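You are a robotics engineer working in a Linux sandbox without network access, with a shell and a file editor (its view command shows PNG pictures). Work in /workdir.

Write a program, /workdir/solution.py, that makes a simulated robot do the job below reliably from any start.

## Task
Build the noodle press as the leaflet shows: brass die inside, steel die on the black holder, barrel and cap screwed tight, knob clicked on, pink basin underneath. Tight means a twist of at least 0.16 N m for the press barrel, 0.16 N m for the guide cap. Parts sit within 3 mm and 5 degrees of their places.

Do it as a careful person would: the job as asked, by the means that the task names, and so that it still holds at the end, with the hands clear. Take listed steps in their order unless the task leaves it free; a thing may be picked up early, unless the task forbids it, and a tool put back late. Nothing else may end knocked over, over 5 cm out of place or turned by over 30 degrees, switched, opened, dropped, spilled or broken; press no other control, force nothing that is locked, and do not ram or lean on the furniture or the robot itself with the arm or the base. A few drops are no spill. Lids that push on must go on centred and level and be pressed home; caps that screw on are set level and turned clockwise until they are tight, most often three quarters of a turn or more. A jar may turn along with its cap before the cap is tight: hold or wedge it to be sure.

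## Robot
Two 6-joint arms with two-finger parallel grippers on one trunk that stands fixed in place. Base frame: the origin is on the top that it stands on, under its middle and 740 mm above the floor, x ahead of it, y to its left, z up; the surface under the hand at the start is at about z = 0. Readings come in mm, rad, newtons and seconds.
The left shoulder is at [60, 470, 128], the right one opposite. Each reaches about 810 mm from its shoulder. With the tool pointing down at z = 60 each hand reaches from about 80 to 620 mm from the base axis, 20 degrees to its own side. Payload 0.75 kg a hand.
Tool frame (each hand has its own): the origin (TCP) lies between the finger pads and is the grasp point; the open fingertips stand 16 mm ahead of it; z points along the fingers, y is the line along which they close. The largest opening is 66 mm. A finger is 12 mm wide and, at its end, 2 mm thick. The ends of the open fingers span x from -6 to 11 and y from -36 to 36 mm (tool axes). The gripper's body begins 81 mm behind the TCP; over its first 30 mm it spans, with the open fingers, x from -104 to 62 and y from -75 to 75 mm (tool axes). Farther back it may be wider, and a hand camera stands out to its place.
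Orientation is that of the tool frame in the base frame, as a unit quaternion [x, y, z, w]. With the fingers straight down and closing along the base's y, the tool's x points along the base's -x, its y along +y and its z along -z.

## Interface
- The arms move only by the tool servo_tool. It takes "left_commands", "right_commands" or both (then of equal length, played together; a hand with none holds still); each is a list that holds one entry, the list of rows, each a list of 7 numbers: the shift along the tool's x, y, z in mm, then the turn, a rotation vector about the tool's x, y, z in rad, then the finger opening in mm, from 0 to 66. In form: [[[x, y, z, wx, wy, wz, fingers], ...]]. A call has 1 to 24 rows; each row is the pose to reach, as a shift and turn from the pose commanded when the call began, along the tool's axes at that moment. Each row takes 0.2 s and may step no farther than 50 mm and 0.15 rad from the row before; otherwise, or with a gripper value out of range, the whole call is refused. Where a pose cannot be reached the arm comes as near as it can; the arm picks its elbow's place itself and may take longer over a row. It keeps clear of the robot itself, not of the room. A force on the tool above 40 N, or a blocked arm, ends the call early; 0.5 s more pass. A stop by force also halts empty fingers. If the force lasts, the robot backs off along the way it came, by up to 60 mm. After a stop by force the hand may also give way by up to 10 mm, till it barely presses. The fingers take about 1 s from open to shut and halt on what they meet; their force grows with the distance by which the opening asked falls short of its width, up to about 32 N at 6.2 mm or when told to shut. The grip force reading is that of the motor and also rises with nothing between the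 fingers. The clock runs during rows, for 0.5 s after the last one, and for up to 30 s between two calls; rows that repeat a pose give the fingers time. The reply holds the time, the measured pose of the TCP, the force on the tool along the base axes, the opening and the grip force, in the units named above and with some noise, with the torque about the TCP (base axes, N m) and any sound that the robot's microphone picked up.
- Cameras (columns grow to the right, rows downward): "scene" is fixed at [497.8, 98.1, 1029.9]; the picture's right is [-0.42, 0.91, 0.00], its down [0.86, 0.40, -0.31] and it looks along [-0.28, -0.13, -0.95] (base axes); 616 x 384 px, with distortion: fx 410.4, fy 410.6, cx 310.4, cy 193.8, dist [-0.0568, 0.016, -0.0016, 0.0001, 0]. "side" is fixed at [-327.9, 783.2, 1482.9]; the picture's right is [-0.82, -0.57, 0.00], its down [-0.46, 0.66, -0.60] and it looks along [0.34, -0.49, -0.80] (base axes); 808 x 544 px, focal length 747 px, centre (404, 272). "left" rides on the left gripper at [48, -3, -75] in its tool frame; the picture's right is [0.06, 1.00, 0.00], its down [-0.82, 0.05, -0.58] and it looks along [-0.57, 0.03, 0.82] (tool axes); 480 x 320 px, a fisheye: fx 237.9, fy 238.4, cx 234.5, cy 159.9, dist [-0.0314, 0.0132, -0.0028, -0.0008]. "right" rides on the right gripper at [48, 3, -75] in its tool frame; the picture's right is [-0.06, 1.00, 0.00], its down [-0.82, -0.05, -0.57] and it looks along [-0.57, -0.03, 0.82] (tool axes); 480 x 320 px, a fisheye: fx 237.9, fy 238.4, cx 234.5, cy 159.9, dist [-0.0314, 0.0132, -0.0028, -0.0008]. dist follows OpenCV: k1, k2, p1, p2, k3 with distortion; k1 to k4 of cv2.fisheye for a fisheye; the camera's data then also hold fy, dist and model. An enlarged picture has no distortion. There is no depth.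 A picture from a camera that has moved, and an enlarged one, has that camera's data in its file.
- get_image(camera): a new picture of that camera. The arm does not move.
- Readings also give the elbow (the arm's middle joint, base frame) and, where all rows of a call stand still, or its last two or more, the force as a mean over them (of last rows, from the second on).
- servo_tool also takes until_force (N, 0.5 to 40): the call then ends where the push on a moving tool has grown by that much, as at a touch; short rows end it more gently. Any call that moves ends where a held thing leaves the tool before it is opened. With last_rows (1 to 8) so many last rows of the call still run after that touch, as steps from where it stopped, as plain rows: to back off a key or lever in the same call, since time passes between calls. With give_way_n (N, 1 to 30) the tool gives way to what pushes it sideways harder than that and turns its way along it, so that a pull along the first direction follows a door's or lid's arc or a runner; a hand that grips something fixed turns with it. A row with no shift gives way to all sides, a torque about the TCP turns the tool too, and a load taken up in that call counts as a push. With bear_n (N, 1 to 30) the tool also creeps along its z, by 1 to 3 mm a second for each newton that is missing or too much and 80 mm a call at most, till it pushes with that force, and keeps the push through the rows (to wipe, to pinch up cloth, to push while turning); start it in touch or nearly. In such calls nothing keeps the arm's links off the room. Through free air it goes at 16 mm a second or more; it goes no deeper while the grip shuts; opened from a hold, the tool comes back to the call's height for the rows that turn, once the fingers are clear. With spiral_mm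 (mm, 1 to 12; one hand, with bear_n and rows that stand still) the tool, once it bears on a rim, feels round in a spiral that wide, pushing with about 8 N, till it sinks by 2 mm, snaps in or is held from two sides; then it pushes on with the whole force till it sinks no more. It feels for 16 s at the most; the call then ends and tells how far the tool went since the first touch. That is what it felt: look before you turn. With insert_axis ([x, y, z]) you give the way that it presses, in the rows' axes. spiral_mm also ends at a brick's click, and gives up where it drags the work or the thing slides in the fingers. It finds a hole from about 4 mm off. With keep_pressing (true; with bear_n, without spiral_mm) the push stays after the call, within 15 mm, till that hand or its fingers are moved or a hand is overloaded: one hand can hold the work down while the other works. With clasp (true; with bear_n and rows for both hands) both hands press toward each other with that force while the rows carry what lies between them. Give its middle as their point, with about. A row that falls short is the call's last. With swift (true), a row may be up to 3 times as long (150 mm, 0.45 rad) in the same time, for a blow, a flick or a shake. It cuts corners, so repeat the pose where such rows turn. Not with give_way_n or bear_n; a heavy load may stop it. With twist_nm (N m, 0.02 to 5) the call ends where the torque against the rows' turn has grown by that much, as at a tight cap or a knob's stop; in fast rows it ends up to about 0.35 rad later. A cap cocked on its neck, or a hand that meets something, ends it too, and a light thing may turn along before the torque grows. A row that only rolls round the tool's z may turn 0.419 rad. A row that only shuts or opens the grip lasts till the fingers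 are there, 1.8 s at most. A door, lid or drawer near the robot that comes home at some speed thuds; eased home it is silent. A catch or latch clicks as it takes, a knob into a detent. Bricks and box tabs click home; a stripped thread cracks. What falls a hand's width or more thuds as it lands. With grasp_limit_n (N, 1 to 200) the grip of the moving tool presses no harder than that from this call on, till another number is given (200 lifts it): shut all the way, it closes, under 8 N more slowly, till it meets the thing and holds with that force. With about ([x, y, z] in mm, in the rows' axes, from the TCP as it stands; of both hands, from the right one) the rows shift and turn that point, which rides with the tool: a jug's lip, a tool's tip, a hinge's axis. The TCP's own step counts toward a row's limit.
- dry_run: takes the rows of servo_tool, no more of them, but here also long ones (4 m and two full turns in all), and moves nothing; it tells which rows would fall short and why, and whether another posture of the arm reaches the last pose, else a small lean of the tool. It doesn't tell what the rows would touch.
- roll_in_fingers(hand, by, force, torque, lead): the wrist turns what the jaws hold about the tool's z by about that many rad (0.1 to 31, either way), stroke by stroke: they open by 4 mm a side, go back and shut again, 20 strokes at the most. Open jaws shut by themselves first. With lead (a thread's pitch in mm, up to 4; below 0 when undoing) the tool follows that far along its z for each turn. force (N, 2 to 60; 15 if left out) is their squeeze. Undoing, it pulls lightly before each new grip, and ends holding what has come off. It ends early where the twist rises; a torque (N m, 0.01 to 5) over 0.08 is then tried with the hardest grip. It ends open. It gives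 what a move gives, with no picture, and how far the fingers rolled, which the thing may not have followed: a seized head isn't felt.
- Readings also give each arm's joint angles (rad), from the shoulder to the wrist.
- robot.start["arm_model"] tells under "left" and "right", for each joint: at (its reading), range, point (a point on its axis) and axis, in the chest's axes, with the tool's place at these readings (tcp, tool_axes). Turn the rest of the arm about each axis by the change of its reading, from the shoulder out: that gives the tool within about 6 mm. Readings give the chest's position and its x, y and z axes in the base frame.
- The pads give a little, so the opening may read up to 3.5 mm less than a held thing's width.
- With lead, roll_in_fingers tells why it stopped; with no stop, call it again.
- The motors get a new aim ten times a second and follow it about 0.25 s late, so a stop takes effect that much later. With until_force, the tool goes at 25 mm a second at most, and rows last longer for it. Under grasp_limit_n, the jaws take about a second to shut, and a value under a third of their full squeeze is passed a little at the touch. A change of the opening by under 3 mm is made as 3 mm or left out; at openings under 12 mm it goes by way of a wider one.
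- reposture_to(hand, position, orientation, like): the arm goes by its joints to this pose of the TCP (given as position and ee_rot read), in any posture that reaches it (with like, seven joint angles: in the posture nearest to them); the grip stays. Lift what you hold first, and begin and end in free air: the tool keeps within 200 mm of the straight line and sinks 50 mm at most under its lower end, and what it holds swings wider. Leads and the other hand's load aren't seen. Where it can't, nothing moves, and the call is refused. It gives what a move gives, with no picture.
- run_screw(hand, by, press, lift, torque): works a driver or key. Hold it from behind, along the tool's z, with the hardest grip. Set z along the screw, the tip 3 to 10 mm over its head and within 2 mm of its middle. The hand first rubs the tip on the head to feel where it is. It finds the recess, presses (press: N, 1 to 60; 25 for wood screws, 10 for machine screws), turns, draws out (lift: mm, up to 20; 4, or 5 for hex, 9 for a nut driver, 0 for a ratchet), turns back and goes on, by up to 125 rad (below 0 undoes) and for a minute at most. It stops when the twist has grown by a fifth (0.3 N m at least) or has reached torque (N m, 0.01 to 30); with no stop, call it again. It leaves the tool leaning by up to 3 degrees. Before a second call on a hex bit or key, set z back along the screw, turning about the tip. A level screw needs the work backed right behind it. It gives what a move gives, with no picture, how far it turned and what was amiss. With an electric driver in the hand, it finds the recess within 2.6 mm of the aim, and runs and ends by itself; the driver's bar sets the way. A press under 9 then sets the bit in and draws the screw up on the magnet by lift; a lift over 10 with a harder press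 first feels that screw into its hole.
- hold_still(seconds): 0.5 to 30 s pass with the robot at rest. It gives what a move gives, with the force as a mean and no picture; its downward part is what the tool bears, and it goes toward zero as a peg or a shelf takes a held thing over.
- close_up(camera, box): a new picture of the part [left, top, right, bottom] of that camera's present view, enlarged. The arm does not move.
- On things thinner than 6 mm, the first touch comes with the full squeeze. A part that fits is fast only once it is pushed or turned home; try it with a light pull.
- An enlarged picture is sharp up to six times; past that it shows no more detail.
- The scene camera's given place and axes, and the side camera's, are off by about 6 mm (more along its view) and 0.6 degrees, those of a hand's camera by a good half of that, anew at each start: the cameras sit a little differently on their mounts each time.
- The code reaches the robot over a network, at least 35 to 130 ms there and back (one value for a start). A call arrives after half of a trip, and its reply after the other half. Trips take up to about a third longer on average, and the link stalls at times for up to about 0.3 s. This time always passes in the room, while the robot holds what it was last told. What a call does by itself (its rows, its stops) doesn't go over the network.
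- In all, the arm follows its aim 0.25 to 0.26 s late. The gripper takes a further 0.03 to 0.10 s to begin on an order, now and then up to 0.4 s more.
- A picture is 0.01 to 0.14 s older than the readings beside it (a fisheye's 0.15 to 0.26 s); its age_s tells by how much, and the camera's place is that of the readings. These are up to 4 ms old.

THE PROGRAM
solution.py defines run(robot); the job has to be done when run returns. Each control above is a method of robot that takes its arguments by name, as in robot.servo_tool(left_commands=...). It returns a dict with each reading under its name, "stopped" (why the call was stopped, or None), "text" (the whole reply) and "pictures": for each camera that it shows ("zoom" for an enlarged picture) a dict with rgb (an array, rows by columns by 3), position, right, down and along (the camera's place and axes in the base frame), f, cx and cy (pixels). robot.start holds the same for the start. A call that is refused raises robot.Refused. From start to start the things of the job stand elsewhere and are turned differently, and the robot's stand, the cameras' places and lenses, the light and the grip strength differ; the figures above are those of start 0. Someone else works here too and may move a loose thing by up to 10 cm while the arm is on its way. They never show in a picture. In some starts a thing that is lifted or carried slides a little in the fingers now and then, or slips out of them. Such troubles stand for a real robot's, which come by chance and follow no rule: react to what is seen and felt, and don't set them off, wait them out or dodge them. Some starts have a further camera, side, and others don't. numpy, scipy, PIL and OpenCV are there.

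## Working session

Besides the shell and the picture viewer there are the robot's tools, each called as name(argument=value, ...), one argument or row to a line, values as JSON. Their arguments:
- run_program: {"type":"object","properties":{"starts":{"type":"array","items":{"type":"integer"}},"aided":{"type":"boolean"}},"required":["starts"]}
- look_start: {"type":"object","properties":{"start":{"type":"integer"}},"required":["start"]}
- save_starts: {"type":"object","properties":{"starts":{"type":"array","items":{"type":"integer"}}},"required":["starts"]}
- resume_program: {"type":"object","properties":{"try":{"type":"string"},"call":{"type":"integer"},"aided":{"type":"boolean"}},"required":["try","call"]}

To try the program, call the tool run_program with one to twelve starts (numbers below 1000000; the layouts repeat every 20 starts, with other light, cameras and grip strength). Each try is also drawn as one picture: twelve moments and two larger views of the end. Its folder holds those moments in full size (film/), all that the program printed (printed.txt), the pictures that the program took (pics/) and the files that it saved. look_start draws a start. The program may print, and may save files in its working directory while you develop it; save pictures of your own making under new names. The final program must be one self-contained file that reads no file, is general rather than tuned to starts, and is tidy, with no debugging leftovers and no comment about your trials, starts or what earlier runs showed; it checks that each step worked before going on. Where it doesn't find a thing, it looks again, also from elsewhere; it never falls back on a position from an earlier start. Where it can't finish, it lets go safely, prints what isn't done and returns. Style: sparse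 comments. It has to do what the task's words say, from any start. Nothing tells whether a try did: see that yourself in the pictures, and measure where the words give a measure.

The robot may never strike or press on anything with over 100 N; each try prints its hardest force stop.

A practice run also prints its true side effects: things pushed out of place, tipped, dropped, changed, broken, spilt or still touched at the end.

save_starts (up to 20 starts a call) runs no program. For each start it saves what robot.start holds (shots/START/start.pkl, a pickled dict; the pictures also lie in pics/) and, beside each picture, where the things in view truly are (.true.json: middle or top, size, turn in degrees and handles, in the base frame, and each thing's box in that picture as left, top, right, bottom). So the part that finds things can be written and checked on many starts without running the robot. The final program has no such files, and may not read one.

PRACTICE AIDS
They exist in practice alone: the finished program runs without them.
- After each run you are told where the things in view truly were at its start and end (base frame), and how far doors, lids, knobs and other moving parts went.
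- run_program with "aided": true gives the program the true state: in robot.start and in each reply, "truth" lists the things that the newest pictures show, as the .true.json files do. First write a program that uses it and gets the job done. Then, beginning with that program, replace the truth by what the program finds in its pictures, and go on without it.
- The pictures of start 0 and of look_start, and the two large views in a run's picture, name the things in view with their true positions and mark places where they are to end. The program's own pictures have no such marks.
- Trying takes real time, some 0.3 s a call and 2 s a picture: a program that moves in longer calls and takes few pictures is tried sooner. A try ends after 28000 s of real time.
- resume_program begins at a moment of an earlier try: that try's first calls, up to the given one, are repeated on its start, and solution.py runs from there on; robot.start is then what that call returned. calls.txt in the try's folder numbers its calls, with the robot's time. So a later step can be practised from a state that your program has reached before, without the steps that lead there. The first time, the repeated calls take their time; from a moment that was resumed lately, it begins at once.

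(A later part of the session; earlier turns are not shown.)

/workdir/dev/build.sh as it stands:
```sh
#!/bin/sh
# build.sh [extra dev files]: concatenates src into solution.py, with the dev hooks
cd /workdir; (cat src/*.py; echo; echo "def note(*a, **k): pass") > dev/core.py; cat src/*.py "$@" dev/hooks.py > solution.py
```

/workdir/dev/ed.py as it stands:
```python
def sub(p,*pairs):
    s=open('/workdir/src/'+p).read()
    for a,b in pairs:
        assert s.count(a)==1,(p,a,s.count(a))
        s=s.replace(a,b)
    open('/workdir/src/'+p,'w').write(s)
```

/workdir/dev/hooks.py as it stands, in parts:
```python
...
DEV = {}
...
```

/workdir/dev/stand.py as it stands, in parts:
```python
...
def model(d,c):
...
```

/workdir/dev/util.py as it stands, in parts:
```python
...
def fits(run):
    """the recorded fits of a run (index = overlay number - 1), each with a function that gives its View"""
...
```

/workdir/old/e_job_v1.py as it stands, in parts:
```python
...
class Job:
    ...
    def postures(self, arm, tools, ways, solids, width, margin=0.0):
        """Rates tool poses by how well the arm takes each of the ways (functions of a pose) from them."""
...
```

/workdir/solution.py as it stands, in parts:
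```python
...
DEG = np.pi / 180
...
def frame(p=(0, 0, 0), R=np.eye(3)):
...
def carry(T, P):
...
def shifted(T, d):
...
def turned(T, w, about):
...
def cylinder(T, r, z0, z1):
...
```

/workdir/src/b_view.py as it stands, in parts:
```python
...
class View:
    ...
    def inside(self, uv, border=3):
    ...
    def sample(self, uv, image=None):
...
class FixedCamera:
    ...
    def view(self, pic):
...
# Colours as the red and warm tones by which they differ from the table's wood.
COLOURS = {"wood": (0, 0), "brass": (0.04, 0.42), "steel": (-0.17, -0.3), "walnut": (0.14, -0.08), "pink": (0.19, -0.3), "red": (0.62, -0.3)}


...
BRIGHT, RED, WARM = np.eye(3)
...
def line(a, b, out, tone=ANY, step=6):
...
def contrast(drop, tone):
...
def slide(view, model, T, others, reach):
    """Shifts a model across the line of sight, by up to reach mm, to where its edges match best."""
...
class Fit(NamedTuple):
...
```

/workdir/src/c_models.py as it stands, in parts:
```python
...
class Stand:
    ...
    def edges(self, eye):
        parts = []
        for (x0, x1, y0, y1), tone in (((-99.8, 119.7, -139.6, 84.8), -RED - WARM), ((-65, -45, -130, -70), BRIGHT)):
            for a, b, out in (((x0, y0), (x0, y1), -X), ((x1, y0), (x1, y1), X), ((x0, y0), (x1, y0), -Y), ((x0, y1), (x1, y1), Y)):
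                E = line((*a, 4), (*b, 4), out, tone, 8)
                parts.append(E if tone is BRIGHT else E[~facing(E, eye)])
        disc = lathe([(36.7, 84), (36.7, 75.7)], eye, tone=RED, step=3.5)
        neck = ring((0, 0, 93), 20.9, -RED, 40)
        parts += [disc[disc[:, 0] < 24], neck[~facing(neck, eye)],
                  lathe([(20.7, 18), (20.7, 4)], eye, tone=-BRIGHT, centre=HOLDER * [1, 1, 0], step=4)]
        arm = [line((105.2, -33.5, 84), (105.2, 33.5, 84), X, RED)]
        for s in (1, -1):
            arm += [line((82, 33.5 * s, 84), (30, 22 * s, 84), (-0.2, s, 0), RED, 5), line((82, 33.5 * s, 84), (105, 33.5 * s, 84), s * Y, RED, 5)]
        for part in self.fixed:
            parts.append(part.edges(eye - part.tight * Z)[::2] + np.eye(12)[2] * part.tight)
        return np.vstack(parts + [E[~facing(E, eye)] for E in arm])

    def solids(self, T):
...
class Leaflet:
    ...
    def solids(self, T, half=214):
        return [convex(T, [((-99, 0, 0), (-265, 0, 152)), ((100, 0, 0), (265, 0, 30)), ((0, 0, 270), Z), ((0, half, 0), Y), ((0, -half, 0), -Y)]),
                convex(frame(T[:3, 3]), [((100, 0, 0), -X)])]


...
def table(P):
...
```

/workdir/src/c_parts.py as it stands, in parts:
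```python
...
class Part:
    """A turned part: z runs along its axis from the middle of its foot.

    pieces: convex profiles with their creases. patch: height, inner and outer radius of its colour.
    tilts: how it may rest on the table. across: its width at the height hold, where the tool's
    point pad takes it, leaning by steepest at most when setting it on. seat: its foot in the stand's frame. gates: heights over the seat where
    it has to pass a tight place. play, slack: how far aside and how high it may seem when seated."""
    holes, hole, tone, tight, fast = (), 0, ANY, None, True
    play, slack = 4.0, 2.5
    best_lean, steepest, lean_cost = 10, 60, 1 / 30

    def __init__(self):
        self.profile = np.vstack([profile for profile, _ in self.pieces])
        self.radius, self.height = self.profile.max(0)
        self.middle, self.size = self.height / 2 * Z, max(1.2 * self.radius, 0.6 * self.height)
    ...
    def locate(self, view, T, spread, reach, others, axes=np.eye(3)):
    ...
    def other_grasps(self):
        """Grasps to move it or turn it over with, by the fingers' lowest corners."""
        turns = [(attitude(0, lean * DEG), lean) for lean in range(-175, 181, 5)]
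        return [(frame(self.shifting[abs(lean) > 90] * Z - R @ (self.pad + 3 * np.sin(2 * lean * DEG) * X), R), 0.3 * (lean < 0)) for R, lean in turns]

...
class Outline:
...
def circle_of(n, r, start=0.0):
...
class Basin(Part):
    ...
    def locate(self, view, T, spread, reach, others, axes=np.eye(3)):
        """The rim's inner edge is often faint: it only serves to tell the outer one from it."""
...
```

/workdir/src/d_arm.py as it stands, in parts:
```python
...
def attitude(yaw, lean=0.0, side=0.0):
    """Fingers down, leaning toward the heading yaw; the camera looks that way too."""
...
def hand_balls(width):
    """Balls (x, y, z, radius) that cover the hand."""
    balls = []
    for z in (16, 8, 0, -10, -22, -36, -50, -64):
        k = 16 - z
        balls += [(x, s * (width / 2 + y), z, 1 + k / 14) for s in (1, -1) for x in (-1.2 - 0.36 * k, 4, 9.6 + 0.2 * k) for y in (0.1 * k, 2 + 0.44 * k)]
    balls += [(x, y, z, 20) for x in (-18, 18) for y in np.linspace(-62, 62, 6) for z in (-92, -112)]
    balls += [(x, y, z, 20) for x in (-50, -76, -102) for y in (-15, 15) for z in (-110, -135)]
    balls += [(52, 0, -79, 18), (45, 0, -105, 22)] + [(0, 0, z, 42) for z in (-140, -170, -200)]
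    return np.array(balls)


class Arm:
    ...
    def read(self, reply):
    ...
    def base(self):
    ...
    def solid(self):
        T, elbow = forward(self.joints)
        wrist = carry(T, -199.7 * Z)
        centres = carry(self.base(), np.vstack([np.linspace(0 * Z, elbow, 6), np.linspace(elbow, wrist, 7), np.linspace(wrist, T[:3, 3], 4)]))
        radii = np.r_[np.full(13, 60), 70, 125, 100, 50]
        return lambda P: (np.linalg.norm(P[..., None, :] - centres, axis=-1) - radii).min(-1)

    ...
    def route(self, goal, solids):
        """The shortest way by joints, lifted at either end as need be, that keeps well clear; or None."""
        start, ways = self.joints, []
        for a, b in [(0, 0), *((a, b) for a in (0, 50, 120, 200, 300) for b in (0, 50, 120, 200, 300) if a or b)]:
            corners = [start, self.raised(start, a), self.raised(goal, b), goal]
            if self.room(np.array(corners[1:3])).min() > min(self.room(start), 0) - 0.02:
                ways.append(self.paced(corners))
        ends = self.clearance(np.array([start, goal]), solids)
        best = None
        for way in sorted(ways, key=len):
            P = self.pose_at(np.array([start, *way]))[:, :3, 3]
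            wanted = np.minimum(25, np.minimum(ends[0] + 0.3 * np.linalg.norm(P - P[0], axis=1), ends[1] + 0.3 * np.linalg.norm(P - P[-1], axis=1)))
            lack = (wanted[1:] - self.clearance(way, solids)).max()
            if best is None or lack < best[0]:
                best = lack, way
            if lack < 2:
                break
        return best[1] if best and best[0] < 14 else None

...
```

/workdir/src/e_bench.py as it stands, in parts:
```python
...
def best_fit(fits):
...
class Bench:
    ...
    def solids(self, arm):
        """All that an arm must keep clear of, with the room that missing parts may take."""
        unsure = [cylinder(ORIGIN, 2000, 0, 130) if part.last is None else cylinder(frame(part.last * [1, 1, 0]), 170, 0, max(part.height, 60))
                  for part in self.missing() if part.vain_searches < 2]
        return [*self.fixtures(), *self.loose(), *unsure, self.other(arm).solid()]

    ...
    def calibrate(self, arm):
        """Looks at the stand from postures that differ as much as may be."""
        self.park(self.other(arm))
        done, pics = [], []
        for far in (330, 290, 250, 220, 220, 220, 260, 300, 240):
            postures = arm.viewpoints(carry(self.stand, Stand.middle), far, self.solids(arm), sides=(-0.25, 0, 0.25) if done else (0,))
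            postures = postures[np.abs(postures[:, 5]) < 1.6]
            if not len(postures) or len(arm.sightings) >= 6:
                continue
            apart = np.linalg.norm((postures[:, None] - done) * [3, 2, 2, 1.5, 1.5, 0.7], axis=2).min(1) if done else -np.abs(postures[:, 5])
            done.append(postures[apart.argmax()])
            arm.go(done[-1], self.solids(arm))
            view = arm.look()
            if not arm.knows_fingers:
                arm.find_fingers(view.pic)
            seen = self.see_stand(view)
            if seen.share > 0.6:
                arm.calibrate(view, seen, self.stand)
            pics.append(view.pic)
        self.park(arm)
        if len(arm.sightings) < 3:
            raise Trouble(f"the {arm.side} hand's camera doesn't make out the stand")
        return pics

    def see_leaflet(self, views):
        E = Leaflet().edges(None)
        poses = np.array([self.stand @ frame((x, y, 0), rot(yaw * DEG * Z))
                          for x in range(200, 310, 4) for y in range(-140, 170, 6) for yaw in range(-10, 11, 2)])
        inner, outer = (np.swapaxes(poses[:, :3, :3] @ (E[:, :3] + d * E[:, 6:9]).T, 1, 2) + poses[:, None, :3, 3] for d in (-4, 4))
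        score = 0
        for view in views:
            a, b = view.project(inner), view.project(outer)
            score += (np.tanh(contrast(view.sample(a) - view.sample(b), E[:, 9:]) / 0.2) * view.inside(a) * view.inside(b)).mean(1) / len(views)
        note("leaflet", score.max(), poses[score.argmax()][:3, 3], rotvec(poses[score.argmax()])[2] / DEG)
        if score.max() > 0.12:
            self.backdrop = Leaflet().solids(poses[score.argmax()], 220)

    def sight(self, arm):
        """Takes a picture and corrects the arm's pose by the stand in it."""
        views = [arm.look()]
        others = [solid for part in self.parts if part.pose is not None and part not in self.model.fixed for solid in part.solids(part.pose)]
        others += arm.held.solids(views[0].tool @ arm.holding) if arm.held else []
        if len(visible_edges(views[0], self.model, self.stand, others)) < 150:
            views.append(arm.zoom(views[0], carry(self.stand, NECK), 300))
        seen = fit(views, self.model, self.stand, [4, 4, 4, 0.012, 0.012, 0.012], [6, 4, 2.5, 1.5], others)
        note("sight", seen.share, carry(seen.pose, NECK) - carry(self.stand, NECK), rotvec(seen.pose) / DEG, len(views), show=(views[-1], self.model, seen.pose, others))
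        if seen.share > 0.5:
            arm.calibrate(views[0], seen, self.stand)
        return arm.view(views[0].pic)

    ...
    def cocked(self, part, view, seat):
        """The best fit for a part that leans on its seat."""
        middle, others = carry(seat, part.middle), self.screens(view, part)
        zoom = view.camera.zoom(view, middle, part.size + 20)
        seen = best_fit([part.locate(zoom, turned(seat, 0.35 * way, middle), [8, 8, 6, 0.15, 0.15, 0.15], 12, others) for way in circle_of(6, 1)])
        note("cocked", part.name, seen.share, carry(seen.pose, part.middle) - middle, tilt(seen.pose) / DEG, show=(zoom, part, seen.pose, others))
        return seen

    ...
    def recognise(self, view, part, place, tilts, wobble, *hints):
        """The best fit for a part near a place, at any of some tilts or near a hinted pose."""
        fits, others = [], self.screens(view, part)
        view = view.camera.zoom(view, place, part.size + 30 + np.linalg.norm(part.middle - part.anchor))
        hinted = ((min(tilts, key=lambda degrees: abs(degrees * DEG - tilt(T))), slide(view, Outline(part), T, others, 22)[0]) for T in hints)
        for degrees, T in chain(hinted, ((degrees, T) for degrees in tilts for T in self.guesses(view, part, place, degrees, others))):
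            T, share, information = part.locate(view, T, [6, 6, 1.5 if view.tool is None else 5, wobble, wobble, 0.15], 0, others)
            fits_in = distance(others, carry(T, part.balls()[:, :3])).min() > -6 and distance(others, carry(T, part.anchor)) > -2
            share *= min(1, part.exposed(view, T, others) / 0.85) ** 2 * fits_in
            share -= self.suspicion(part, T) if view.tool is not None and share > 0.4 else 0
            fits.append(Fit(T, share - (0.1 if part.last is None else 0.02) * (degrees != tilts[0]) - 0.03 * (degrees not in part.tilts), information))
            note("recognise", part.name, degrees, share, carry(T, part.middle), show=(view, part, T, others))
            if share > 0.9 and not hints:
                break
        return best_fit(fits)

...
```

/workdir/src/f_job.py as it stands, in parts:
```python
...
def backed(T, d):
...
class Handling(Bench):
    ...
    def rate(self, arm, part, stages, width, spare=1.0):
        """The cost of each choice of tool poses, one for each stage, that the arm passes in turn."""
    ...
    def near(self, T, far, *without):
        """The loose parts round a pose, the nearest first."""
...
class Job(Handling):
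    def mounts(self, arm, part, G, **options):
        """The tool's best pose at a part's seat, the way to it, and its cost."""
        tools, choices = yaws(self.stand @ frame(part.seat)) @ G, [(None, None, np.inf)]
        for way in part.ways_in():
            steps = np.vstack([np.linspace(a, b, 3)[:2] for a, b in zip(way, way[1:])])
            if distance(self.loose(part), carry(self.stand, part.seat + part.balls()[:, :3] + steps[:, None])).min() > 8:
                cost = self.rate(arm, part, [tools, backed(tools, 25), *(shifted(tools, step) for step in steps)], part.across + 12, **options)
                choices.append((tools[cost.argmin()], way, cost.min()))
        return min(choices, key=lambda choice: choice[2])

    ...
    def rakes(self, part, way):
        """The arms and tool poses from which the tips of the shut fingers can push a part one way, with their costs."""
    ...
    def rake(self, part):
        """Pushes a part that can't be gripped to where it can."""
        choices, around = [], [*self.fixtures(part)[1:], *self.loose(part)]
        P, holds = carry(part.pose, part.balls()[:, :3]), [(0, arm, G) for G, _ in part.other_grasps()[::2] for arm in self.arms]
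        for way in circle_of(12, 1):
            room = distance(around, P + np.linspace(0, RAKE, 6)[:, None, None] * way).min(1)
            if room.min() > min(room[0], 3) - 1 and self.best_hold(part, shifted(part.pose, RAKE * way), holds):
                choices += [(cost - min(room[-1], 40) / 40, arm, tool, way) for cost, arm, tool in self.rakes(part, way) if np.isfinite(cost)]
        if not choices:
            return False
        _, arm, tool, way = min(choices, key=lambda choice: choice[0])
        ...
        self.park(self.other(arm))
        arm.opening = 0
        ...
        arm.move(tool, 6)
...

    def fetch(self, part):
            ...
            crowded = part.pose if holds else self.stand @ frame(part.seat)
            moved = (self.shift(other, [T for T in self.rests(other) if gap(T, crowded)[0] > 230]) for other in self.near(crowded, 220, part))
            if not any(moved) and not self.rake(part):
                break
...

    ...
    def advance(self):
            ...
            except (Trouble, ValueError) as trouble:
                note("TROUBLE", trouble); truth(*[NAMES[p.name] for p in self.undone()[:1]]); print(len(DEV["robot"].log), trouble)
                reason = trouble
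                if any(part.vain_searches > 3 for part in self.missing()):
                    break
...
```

```bash
cd /workdir && cat > /tmp/e1.py <<'E'
import sys; sys.path.insert(0,'dev')
from ed import sub
sub('b_view.py',('''"walnut": (0.14, -0.08), "pink"''','''"walnut": (0.14, -0.08),
           "pink"'''))
sub('c_models.py',
("(-0.2, s, 0), RED, 5), line((82,","(-0.2, s, 0), RED, 5),\n                    line((82,"),
("((0, 0, 270), Z), ((0, half, 0), Y)","((0, 0, 270), Z),\n                           ((0, half, 0), Y)"))
sub('c_parts.py',
('''    tilts: how it may rest on the table. across: its width at the height hold, where the tool's
    point pad takes it, leaning by steepest at most when setting it on. seat: its foot in the stand's frame. gates: heights over the seat where
    it has to pass a tight place. play, slack: how far aside and how high it may seem when seated."""''',
'''    tilts: how it may rest on the table. across: its width at the height hold, where the tool's point
    pad takes it. shifting: where it is taken to be moved, from its top's side and from its foot's.
    seat: its foot in the stand's frame. gates: heights over the seat where it has to pass a tight place.
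    play, slack: how far aside and how high it may seem when seated. tight: its foot's height when
    screwed down, taken at the height turning."""'''),
('''        turns = [(attitude(0, lean * DEG), lean) for lean in range(-175, 181, 5)]
        return [(frame(self.shifting[abs(lean) > 90] * Z - R @ (self.pad + 3 * np.sin(2 * lean * DEG) * X), R), 0.3 * (lean < 0)) for R, lean in turns]''',
'''        turns = [(attitude(0, lean * DEG), self.pad + 3 * np.sin(2 * lean * DEG) * X, lean) for lean in range(-175, 181, 5)]
        return [(frame(self.shifting[abs(lean) > 90] * Z - R @ corner, R), 0.3 * (lean < 0)) for R, corner, lean in turns]'''))
sub('d_arm.py',
("1 + k / 14) for s in (1, -1) for x in","1 + k / 14)\n                  for s in (1, -1) for x in"),
('''        centres = carry(self.base(), np.vstack([np.linspace(0 * Z, elbow, 6), np.linspace(elbow, wrist, 7), np.linspace(wrist, T[:3, 3], 4)]))
''','''        links = np.linspace(0 * Z, elbow, 6), np.linspace(elbow, wrist, 7), np.linspace(wrist, T[:3, 3], 4)
        centres = carry(self.base(), np.vstack(links))
'''),
('''            wanted = np.minimum(25, np.minimum(ends[0] + 0.3 * np.linalg.norm(P - P[0], axis=1), ends[1] + 0.3 * np.linalg.norm(P - P[-1], axis=1)))
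''','''            wanted = np.minimum(25, (ends + 0.3 * cdist(P, P[[0, -1]])).min(1))
'''))
sub('e_bench.py',
('''if part.last is None else cylinder(frame(part.last * [1, 1, 0]), 170, 0, max(part.height, 60))
''','''if part.last is None else
                  cylinder(frame(part.last * [1, 1, 0]), 170, 0, max(part.height, 60))
'''),
('''            apart = np.linalg.norm((postures[:, None] - done) * [3, 2, 2, 1.5, 1.5, 0.7], axis=2).min(1) if done else -np.abs(postures[:, 5])
''','''            apart = cdist(postures, done, w=[9, 4, 4, 2.25, 2.25, 0.5]).min(1) if done else -np.abs(postures[:, 5])
'''),
('''            score += (np.tanh(contrast(view.sample(a) - view.sample(b), E[:, 9:]) / 0.2) * view.inside(a) * view.inside(b)).mean(1) / len(views)
''','''            matches = np.tanh(contrast(view.sample(a) - view.sample(b), E[:, 9:]) / 0.2)
            score += (matches * view.inside(a) * view.inside(b)).mean(1) / len(views)
'''),
('''if part.pose is not None and part not in self.model.fixed for solid in part.solids(part.pose)]''','''if part.pose is not None and part not in self.model.fixed
                  for solid in part.solids(part.pose)]'''),
('''        seen = best_fit([part.locate(zoom, turned(seat, 0.35 * way, middle), [8, 8, 6, 0.15, 0.15, 0.15], 12, others) for way in circle_of(6, 1)])
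''','''        guesses = [turned(seat, 0.35 * way, middle) for way in circle_of(6, 1)]
        seen = best_fit([part.locate(zoom, T, [8, 8, 6, 0.15, 0.15, 0.15], 12, others) for T in guesses])
'''),
("slide(view, Outline(part), T, others, 22)[0]) for T in hints)","slide(view, Outline(part), T, others, 22)[0])\n                  for T in hints)"),
('''            fits.append(Fit(T, share - (0.1 if part.last is None else 0.02) * (degrees != tilts[0]) - 0.03 * (degrees not in part.tilts), information))
''','''            unusual = (0.1 if part.last is None else 0.02) * (degrees != tilts[0]) + 0.03 * (degrees not in part.tilts)
            fits.append(Fit(T, share - unusual, information))
'''))
sub('f_job.py',
('''                cost = self.rate(arm, part, [tools, backed(tools, 25), *(shifted(tools, step) for step in steps)], part.across + 12, **options)
''','''                stages = [tools, backed(tools, 25), *(shifted(tools, step) for step in steps)]
                cost = self.rate(arm, part, stages, part.across + 12, **options)
'''),
("arm, tool, way) for cost, arm, tool in self.rakes(part, way) if","arm, tool, way)\n                            for cost, arm, tool in self.rakes(part, way) if"),
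("> 230]) for other in self.near(crowded, 220, part))","> 230])\n                     for other in self.near(crowded, 220, part))"))
E
python /tmp/e1.py; sh dev/final.sh; awk 'length>140{print FNR": "$0}' solution.py; grep -n "#" solution.py | grep -v "# ---" ; grep -n -E "open\(|pickle|import " solution.py; python - <<'E'
import numpy as np
from scipy.spatial.distance import cdist
a=np.random.rand(5,6); b=[np.random.rand(6) for _ in range(2)]
print(np.abs(cdist(a,b,w=[9,4,4,2.25,2.25,0.49])-np.linalg.norm((a[:,None]-b)*[3,2,2,1.5,1.5,.7],axis=2)).max())
E
cp solution.py solution_clean1.py
```

```text
2088 solution.py
75:# Solids are functions that give the signed distance of points.
215:# Colours as the red and warm tones by which they differ from the table's wood.
272:# An edge model is an array of rows: point, tangent, outward direction, and the weights of the three
273:# tones (bright, red, warm) that are higher inside. With no weights any contrast counts.
786:# Each joint's dead band (rad): unloaded, and for each N m that it bears; its sag under the arm and under a load.
2:from contextlib import suppress
3:from itertools import chain
4:from typing import NamedTuple
6:import cv2
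7:import numpy as np
8:from scipy.ndimage import gaussian_filter1d
9:from scipy.spatial.distance import cdist
10:from scipy.spatial.transform import Rotation
0.0
```

run_program(
  starts=[352,353,354,355,356,357,358,359,360,361,362,363],
)

```text
start 352: the program ran to its end; ended at 769 s after 599 calls; force stops 0; side effects: none; picture: runs/059_start352/film.png
truly, at the start (base frame, mm): noodle basin middle [153.0, 157.0, 24.0], turned -6.0 degrees; fine die middle [236.0, -210.0, 8.0], turned -85.0 degrees; coarse die middle [229.0, -345.0, 8.0], turned 179.0 degrees; press plunger middle [383.0, -193.0, 63.0], turned -115.0 degrees; press barrel middle [378.0, 204.0, 27.0], turned 43.0 degrees; guide cap middle [402.0, -370.0, 11.0], turned 2.0 degrees; wooden knob middle [166.0, -208.0, 18.0], turned -165.0 degrees; leaflet middle [565.0, 8.0, 133.0], turned -91.0 degrees
truly, at the end (base frame, mm): noodle basin middle [317.0, 10.0, 28.0], turned 19.0 degrees; fine die middle [317.0, 9.0, 96.0], turned -10.0 degrees; coarse die middle [353.0, -97.0, 21.0], turned -110.0 degrees; press plunger middle [317.0, 11.0, 166.0], turned -76.0 degrees; press barrel middle [317.0, 10.0, 128.0], turned 37.0 degrees; guide cap middle [317.0, 10.0, 168.0], turned -145.0 degrees; wooden knob middle [317.0, 11.0, 230.0], turned 137.0 degrees
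The press is built.

start 353: the program ran to its end; ended at 719 s after 546 calls; force stops 0; side effects: none; picture: runs/059_start353/film.png
truly, at the start (base frame, mm): noodle basin middle [207.0, 296.0, 24.0], turned 96.0 degrees; fine die middle [206.0, -297.0, 8.0], turned -12.0 degrees; coarse die middle [255.0, -146.0, 8.0], turned -9.0 degrees; press plunger middle [336.0, -145.0, 63.0], turned -116.0 degrees; press barrel middle [377.0, 286.0, 27.0], turned -173.0 degrees; guide cap middle [485.0, -289.0, 11.0], turned 138.0 degrees; wooden knob middle [310.0, -262.0, 18.0], turned 44.0 degrees; leaflet middle [568.0, 41.0, 133.0], turned -94.0 degrees
truly, at the end (base frame, mm): noodle basin middle [317.0, 59.0, 28.0], turned 95.0 degrees; fine die middle [317.0, 60.0, 96.0], turned 47.0 degrees; coarse die middle [352.0, -48.0, 21.0], turned -44.0 degrees; press plunger middle [318.0, 61.0, 166.0], turned -117.0 degrees; press barrel middle [317.0, 60.0, 128.0], turned 26.0 degrees; guide cap middle [317.0, 60.0, 168.0], turned 95.0 degrees; wooden knob middle [318.0, 61.0, 230.0], turned -45.0 degrees
The press is built.

start 354: the program ran to its end; ended at 821 s after 638 calls; force stops 0; side effects: none; picture: runs/059_start354/film.png
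truly, at the start (base frame, mm): noodle basin middle [227.0, 203.0, 24.0], turned 167.0 degrees; fine die middle [169.0, -135.0, 8.0], turned -157.0 degrees; coarse die middle [242.0, -331.0, 8.0], turned -80.0 degrees; press plunger middle [73.0, -218.0, 63.0], turned -85.0 degrees; press barrel middle [350.0, 347.0, 27.0], turned -22.0 degrees; guide cap middle [327.0, -220.0, 11.0], turned 21.0 degrees; wooden knob middle [355.0, -352.0, 18.0], turned 176.0 degrees; leaflet middle [561.0, 1.0, 133.0], turned -87.0 degrees
truly, at the end (base frame, mm): noodle basin middle [316.0, 60.0, 28.0], turned 172.0 degrees; fine die middle [317.0, 60.0, 96.0], turned 178.0 degrees; coarse die middle [352.0, -49.0, 21.0], turned -30.0 degrees; press plunger middle [318.0, 61.0, 166.0], turned -135.0 degrees; press barrel middle [317.0, 60.0, 128.0], turned 21.0 degrees; guide cap middle [317.0, 60.0, 168.0], turned -108.0 degrees; wooden knob middle [318.0, 61.0, 230.0], turned 12.0 degrees
The press is built.

start 355: the program ran to its end; ended at 712 s after 552 calls; force stops 0; side effects: none; picture: runs/059_start355/film.png
truly, at the start (base frame, mm): noodle basin middle [239.0, 304.0, 24.0], turned -121.0 degrees; fine die middle [399.0, -220.0, 8.0], turned 36.0 degrees; coarse die middle [440.0, -311.0, 8.0], turned -56.0 degrees; press plunger middle [224.0, -173.0, 63.0], turned -15.0 degrees; press barrel middle [401.0, 301.0, 27.0], turned -20.0 degrees; guide cap middle [493.0, -215.0, 11.0], turned -6.0 degrees; wooden knob middle [186.0, -275.0, 18.0], turned -128.0 degrees; leaflet middle [613.0, 111.0, 133.0], turned -84.0 degrees
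truly, at the end (base frame, mm): noodle basin middle [367.0, 10.0, 28.0], turned -87.0 degrees; coarse die middle [402.0, -98.0, 21.0], turned 10.0 degrees; press plunger middle [367.0, 10.0, 166.0], turned -45.0 degrees; press barrel middle [367.0, 10.0, 128.0], turned 40.0 degrees; guide cap middle [367.0, 10.0, 168.0], turned -45.0 degrees; wooden knob middle [367.0, 10.0, 230.0], turned 103.0 degrees
The press is built.

start 356: the program ran to its end; ended at 692 s after 536 calls; force stops 0; side effects: none; picture: runs/059_start356/film.png
truly, at the start (base frame, mm): noodle basin middle [172.0, 161.0, 24.0], turned -28.0 degrees; fine die middle [289.0, -358.0, 8.0], turned 155.0 degrees; coarse die middle [140.0, -156.0, 8.0], turned 152.0 degrees; press plunger middle [126.0, -297.0, 63.0], turned 73.0 degrees; press barrel middle [365.0, 278.0, 27.0], turned 88.0 degrees; guide cap middle [343.0, -222.0, 11.0], turned 24.0 degrees; wooden knob middle [219.0, -243.0, 18.0], turned -8.0 degrees; leaflet middle [513.0, -29.0, 133.0], turned -88.0 degrees
truly, at the end (base frame, mm): noodle basin middle [267.0, 11.0, 28.0], turned -11.0 degrees; fine die middle [267.0, 9.0, 96.0], turned -111.0 degrees; coarse die middle [303.0, -97.0, 21.0], turned 80.0 degrees; press plunger middle [268.0, 10.0, 166.0], turned 18.0 degrees; press barrel middle [267.0, 10.0, 128.0], turned -6.0 degrees; guide cap middle [267.0, 10.0, 168.0], turned 164.0 degrees; wooden knob middle [268.0, 10.0, 230.0], turned 10.0 degrees
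The press is built.

start 357: the program ran to its end; ended at 676 s after 532 calls; force stops 0; side effects: none; picture: runs/059_start357/film.png
truly, at the start (base frame, mm): noodle basin middle [113.0, 184.0, 24.0], turned -47.0 degrees; fine die middle [424.0, -176.0, 8.0], turned 42.0 degrees; coarse die middle [304.0, -361.0, 8.0], turned 133.0 degrees; press plunger middle [488.0, -277.0, 63.0], turned 30.0 degrees; press barrel middle [346.0, 255.0, 27.0], turned -91.0 degrees; guide cap middle [299.0, -177.0, 11.0], turned 2.0 degrees; wooden knob middle [146.0, -130.0, 18.0], turned 122.0 degrees; leaflet middle [581.0, 42.0, 133.0], turned -91.0 degrees
truly, at the end (base frame, mm): noodle basin middle [317.0, 60.0, 28.0], turned -13.0 degrees; coarse die middle [353.0, -47.0, 21.0], turned -180.0 degrees; press plunger middle [318.0, 60.0, 166.0], turned 110.0 degrees; press barrel middle [317.0, 60.0, 128.0], turned 58.0 degrees; guide cap middle [317.0, 60.0, 168.0], turned -113.0 degrees; wooden knob middle [318.0, 60.0, 230.0], turned 22.0 degrees
The press is built.

start 358: the program ran to its end; ended at 794 s after 643 calls; force stops 0; side effects: none; picture: runs/059_start358/film.png
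truly, at the start (base frame, mm): noodle basin middle [44.0, 263.0, 24.0], turned 27.0 degrees; fine die middle [114.0, -103.0, 8.0], turned -86.0 degrees; coarse die middle [27.0, -122.0, 8.0], turned -170.0 degrees; press plunger middle [275.0, -178.0, 63.0], turned 42.0 degrees; press barrel middle [256.0, 228.0, 27.0], turned 105.0 degrees; guide cap middle [228.0, -371.0, 11.0], turned -125.0 degrees; wooden knob middle [50.0, -252.0, 18.0], turned 44.0 degrees; leaflet middle [432.0, 110.0, 133.0], turned -90.0 degrees
truly, at the end (base frame, mm): noodle basin middle [167.0, 61.0, 28.0], turned 42.0 degrees; fine die middle [167.0, 60.0, 96.0], turned -60.0 degrees; coarse die middle [203.0, -47.0, 21.0], turned 159.0 degrees; press plunger middle [167.0, 61.0, 166.0], turned 1.0 degrees; press barrel middle [167.0, 60.0, 128.0], turned 49.0 degrees; guide cap middle [167.0, 60.0, 168.0], turned 141.0 degrees; wooden knob middle [167.0, 61.0, 230.0], turned 14.0 degrees; leaflet middle [432.0, 110.0, 133.0], turned -90.0 degrees
The press is built.

start 359: the program ran to its end; ended at 677 s after 522 calls; force stops 0; side effects: none; picture: runs/059_start359/film.png
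truly, at the start (base frame, mm): noodle basin middle [222.0, 179.0, 24.0], turned 13.0 degrees; fine die middle [415.0, -243.0, 8.0], turned -147.0 degrees; coarse die middle [290.0, -287.0, 8.0], turned 138.0 degrees; press plunger middle [511.0, -353.0, 63.0], turned 85.0 degrees; press barrel middle [465.0, 286.0, 27.0], turned -76.0 degrees; guide cap middle [304.0, -191.0, 11.0], turned 124.0 degrees; wooden knob middle [346.0, -391.0, 18.0], turned -2.0 degrees; leaflet middle [561.0, -5.0, 133.0], turned -89.0 degrees
truly, at the end (base frame, mm): noodle basin middle [318.0, 11.0, 28.0], turned 36.0 degrees; fine die middle [317.0, 10.0, 96.0], turned -90.0 degrees; coarse die middle [352.0, -98.0, 21.0], turned -170.0 degrees; press plunger middle [317.0, 10.0, 166.0], turned 138.0 degrees; press barrel middle [317.0, 10.0, 128.0], turned 52.0 degrees; guide cap middle [317.0, 10.0, 168.0], turned -83.0 degrees; wooden knob middle [317.0, 10.0, 230.0], turned 78.0 degrees
The press is built.

start 360: the program ran to its end; ended at 829 s after 641 calls; force stops 0; side effects: none; picture: runs/059_start360/film.png
truly, at the start (base frame, mm): noodle basin middle [194.0, 246.0, 24.0], turned -32.0 degrees; fine die middle [108.0, -89.0, 8.0], turned -36.0 degrees; coarse die middle [309.0, -384.0, 8.0], turned 93.0 degrees; press plunger middle [37.0, -164.0, 63.0], turned 88.0 degrees; press barrel middle [363.0, 224.0, 27.0], turned 172.0 degrees; guide cap middle [256.0, -160.0, 11.0], turned 75.0 degrees; wooden knob middle [528.0, -245.0, 18.0], turned 95.0 degrees; leaflet middle [561.0, 34.0, 133.0], turned -95.0 degrees
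truly, at the end (base frame, mm): noodle basin middle [317.0, 58.0, 28.0], turned -30.0 degrees; coarse die middle [353.0, -48.0, 21.0], turned 170.0 degrees; press plunger middle [318.0, 60.0, 166.0], turned 7.0 degrees; press barrel middle [317.0, 60.0, 128.0], turned 46.0 degrees; guide cap middle [317.0, 60.0, 168.0], turned -35.0 degrees; wooden knob middle [318.0, 60.0, 230.0], turned 86.0 degrees
The press is built.

start 361: the program ran to its end; ended at 751 s after 616 calls; force stops 0; side effects: none; picture: runs/059_start361/film.png
truly, at the start (base frame, mm): noodle basin middle [68.0, 272.0, 24.0], turned -120.0 degrees; fine die middle [98.0, -94.0, 8.0], turned 2.0 degrees; coarse die middle [17.0, -91.0, 8.0], turned 76.0 degrees; press plunger middle [0.0, -189.0, 63.0], turned -154.0 degrees; press barrel middle [255.0, 270.0, 27.0], turned -169.0 degrees; guide cap middle [349.0, -258.0, 11.0], turned -105.0 degrees; wooden knob middle [227.0, -138.0, 18.0], turned 18.0 degrees
truly, at the end (base frame, mm): noodle basin middle [167.0, 60.0, 28.0], turned -74.0 degrees; coarse die middle [203.0, -48.0, 21.0], turned 60.0 degrees; press plunger middle [167.0, 60.0, 166.0], turned -163.0 degrees; press barrel middle [167.0, 60.0, 128.0], turned 41.0 degrees; guide cap middle [167.0, 60.0, 168.0], turned -97.0 degrees; wooden knob middle [167.0, 60.0, 230.0], turned 29.0 degrees
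The press is built.

start 362: the program ran to its end; ended at 755 s after 583 calls; force stops 0; side effects: none; picture: runs/059_start362/film.png
truly, at the start (base frame, mm): noodle basin middle [166.0, 277.0, 24.0], turned 54.0 degrees; fine die middle [237.0, -256.0, 8.0], turned -46.0 degrees; coarse die middle [195.0, -329.0, 8.0], turned 96.0 degrees; press plunger middle [395.0, -408.0, 63.0], turned -138.0 degrees; press barrel middle [355.0, 160.0, 27.0], turned -172.0 degrees; guide cap middle [361.0, -208.0, 11.0], turned -104.0 degrees; wooden knob middle [186.0, -160.0, 18.0], turned 131.0 degrees; leaflet middle [531.0, 10.0, 133.0], turned -90.0 degrees
truly, at the end (base frame, mm): noodle basin middle [268.0, 11.0, 28.0], turned 67.0 degrees; fine die middle [266.0, 10.0, 96.0], turned 30.0 degrees; coarse die middle [302.0, -98.0, 21.0], turned 160.0 degrees; press plunger middle [267.0, 11.0, 166.0], turned -33.0 degrees; press barrel middle [267.0, 10.0, 128.0], turned 40.0 degrees; guide cap middle [267.0, 10.0, 168.0], turned 95.0 degrees; wooden knob middle [267.0, 11.0, 230.0], turned 120.0 degrees
The press is built.

start 363: the program ran to its end; ended at 734 s after 570 calls; force stops 0; side effects: none; picture: runs/059_start363/film.png
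truly, at the start (base frame, mm): noodle basin middle [257.0, 274.0, 24.0], turned -112.0 degrees; fine die middle [447.0, -363.0, 8.0], turned -8.0 degrees; coarse die middle [202.0, -220.0, 8.0], turned 125.0 degrees; press plunger middle [529.0, -301.0, 63.0], turned -102.0 degrees; press barrel middle [532.0, 310.0, 27.0], turned 44.0 degrees; guide cap middle [451.0, -181.0, 11.0], turned -101.0 degrees; wooden knob middle [286.0, -318.0, 18.0], turned -149.0 degrees; leaflet middle [613.0, 20.0, 133.0], turned -89.0 degrees
truly, at the end (base frame, mm): noodle basin middle [367.0, 10.0, 28.0], turned -127.0 degrees; fine die middle [368.0, 10.0, 96.0], turned 50.0 degrees; coarse die middle [402.0, -97.0, 21.0], turned 120.0 degrees; press plunger middle [367.0, 9.0, 166.0], turned -58.0 degrees; press barrel middle [367.0, 10.0, 128.0], turned 48.0 degrees; guide cap middle [367.0, 10.0, 168.0], turned -101.0 degrees; wooden knob middle [367.0, 9.0, 230.0], turned -171.0 degrees
The press is built.
```

```bash
cd /workdir; cat dev/inject.py dev/x10.py dev/x12.py; grep -c "left the tool" runs/059_start3*/calls.txt | tr '\n' ' '; head -c 600 runs/059_start360/calls.txt
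```

```text
# dev only: opens the fingers in mid-carry to practise recovery
DROPS, _send, _build = {}, Arm.send, Job.build
def _inject_send(self, aims, opening=None, **options):
    part = self.held
    if part and opening is None and self.opening == 0 and part.name in DROPS and not options:
        DROPS[part.name] -= len(aims)
        if DROPS[part.name] < 0:
            k = min(len(aims), max(3, len(aims) + DROPS.pop(part.name)))
            seq = [*between(self.aim, aims[0], int(max(gap(self.aim, aims[0])[0] / 45, gap(self.aim, aims[0])[1] / 0.14)) + 1), *aims[1:k]][:24]
            rows = [[*map(float, D[:3, 3]), *map(float, rotvec(D)), 0.0] for D in inv(self.aim) @ np.array(seq)]
            for row in rows[-3:]: row[6] = float(min(66, part.across + 8))
            self.read(self.robot.servo_tool(**{self.side + "_commands": [rows]}))
            self.read(self.robot.servo_tool(**{self.side + "_commands": [[[0.0] * 7] * 2]}))
            self.aim, self.adrift, self.held = self.motor_pose, True, None
            part.last = carry(self.pose @ self.holding, part.middle)
            raise Trouble(f"the {part.name} slipped out of the fingers (injected at {part.last.round()})")
    return _send(self, aims, opening, **options)
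def _inject_build(self):
    r = np.random.default_rng(int(DEV["robot"].start["pictures"]["scene"]["rgb"].sum()))
    for i in r.choice(7, 3, replace=False):
        DROPS[self.parts[i].name] = int(r.integers(10, 30))
    _build(self)
Arm.send, Job.build = _inject_send, _inject_build

# dev only: drop parts on the way to the press, then find and fetch them again
def _true(part):
    for cam in ("scene", "left", "right"):
        for t in DEV["robot"].get_image(camera=cam).get("truth", []):
            if t["name"] == NAMES[part.name]: return t
def _drill(self):
    r = np.random.default_rng(int(DEV["robot"].start["pictures"]["scene"]["rgb"].sum()))
    self.survey(); self.find(); DROPS.clear()
    self.complete(self.parts[0])
    pool = list(self.parts[1:])
    if r.random() < 0.6: self.complete(pool.pop(0))
    for part in [pool[i] for i in r.permutation(len(pool))]:
        arm, story = None, []
        for round_ in range(3):
            for attempt in range(5):
                try:
                    self.let_go()
                    if self.missing(): self.find(*(a.look() for a in self.arms if not a.parked))
                    t = _true(part) if round_ else None
                    if t: note("FOUND", part.name, carry(part.pose, part.middle), tilt(part.pose) / DEG, t["centre"], t["tilt"]); story.append(f"e{np.linalg.norm(carry(part.pose, part.middle) - t['centre']):.0f}/{tilt(part.pose) / DEG - t['tilt']:.0f}")
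                    arm = self.fetch(part); break
                except Trouble as e:
                    note("TROUBLE", e); story.append(f"{len(DEV['robot'].log)}:" + str(e).replace("the " + part.name, "")[:22]); arm = None
                    if "not found" in str(e) or "no way to bring" in str(e): break
                    for a in self.arms:
                        if not a.parked and not self.missing(): a.snags.append(a.joints)
            if arm is None:
                story.append("FAIL"); t = _true(part)
                if part.pose is None: part.pose = frame(np.array(t["centre"] if t else [0, 2000, 0])) @ frame(R=rot((t["tilt"] if t else 0) * DEG * Y)) @ frame(-part.middle)
                break
            try:
                if round_ == 2: self.put_down(arm, self.rests(part)); story.append("OK"); break
                tool, way, cost = self.mounts(arm, part, inv(arm.holding), spare=0)
                path = arm.route(arm.joints_for(shifted(tool, way[0])), self.solids(arm))
                DROPS[part.name] = int(r.integers(3, max(4, len(path) - 2)))
                arm.follow(path)
            except Trouble as e:
                DROPS.clear(); DEV["robot"].hold_still(seconds=3); t = _true(part); note("TROUBLE", e, t and t["centre"], t and t["tilt"])
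                story.append(f"| {len(DEV['robot'].log)} z{part.last[2] if part.last is not None else 0:.0f}>" + (f"({t['centre'][0] - self.stand[0, 3]:.0f},{t['centre'][1] - self.stand[1, 3]:.0f},{t['centre'][2]:.0f})t{t['tilt']}" if t else "?"))
        print(part.name, *story)
        for a in self.arms: a.snags.clear()
Job.build = _drill

_mount = Job.mount
def _perch(self, arm, part):
    if part.name in PERCH and not getattr(part, "spoilt", False):
        part.spoilt = True
        T = self.stand @ frame(PERCH[part.name])
        tool, cost = self.takes(arm, part, T, inv(arm.holding), spare=0)
        if np.isfinite(cost):
            arm.go(arm.joints_for(shifted(tool, 50 * Z)), self.solids(arm))
            arm.move(shifted(tool, 8 * Z))
            self.release(arm); arm.move(shifted(arm.pose, 50 * Z))
            part.last, part.pose = carry(T, part.middle) + [0, 30, 100], None
            raise Trouble(f"perched {part.name}")
    _mount(self, arm, part)
Job.mount = _perch
PERCH = {"brass die": (44, -102, 29), "cap": (35, -110, 24), "knob": (88, 0, 85)}
runs/059_start352/calls.txt:0 runs/059_start353/calls.txt:0 runs/059_start354/calls.txt:0 runs/059_start355/calls.txt:0 runs/059_start356/calls.txt:0 runs/059_start357/calls.txt:0 runs/059_start358/calls.txt:0 runs/059_start359/calls.txt:0 runs/059_start360/calls.txt:0 runs/059_start361/calls.txt:0 runs/059_start362/calls.txt:0 runs/059_start363/calls.txt:0 1 0.8 s reposture_to
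2 5.1 s servo_tool
3 5.2 s get_image
4 6.0 s reposture_to
5 10.8 s servo_tool
6 10.9 s get_image
7 11.0 s get_image
8 11.1 s close_up
9 15.8 s servo_tool
10 15.8 s get_image
11 19.4 s servo_tool
12 19.4 s get_image
13 24.6 s servo_tool
14 26.1 s servo_tool
15 26.2 s get_image
16 30.2 s servo_tool
17 30.2 s get_image
18 34.6 s servo_tool
19 34.6 s get_image
20 38.1 s servo_tool
21 38.1 s get_image
22 43.2 s servo_tool
23 45.4 s servo_tool
24 49.6 s servo_tool
25 49.6 s get_image
26 53.2 s servo_tool
27 53.2 s get_image
28 58.3 s servo_tool
29 58.4 s get_image
30 63.5 s serv
```

```bash
cd /workdir && cat > /tmp/e1.py <<'E'
import sys; sys.path.insert(0,'dev')
from ed import sub
sub('f_job.py',("""; print(len(DEV["robot"].log), trouble)
                reason = trouble
""","""; print(len(DEV["robot"].log), end=" ")
                print("Setback:", trouble)
                reason = trouble
"""))
E
python /tmp/e1.py; python - <<'E'
s=open('/workdir/dev/inject.py').read()
a=s.index("            seq = "); b=s.index("\n",a)
s=s[:a]+"            seq = list(aims[:k])"+s[b:]
open('/workdir/dev/inject.py','w').write(s)
E
sh dev/build.sh dev/inject.py
```

```text
(no output)
```

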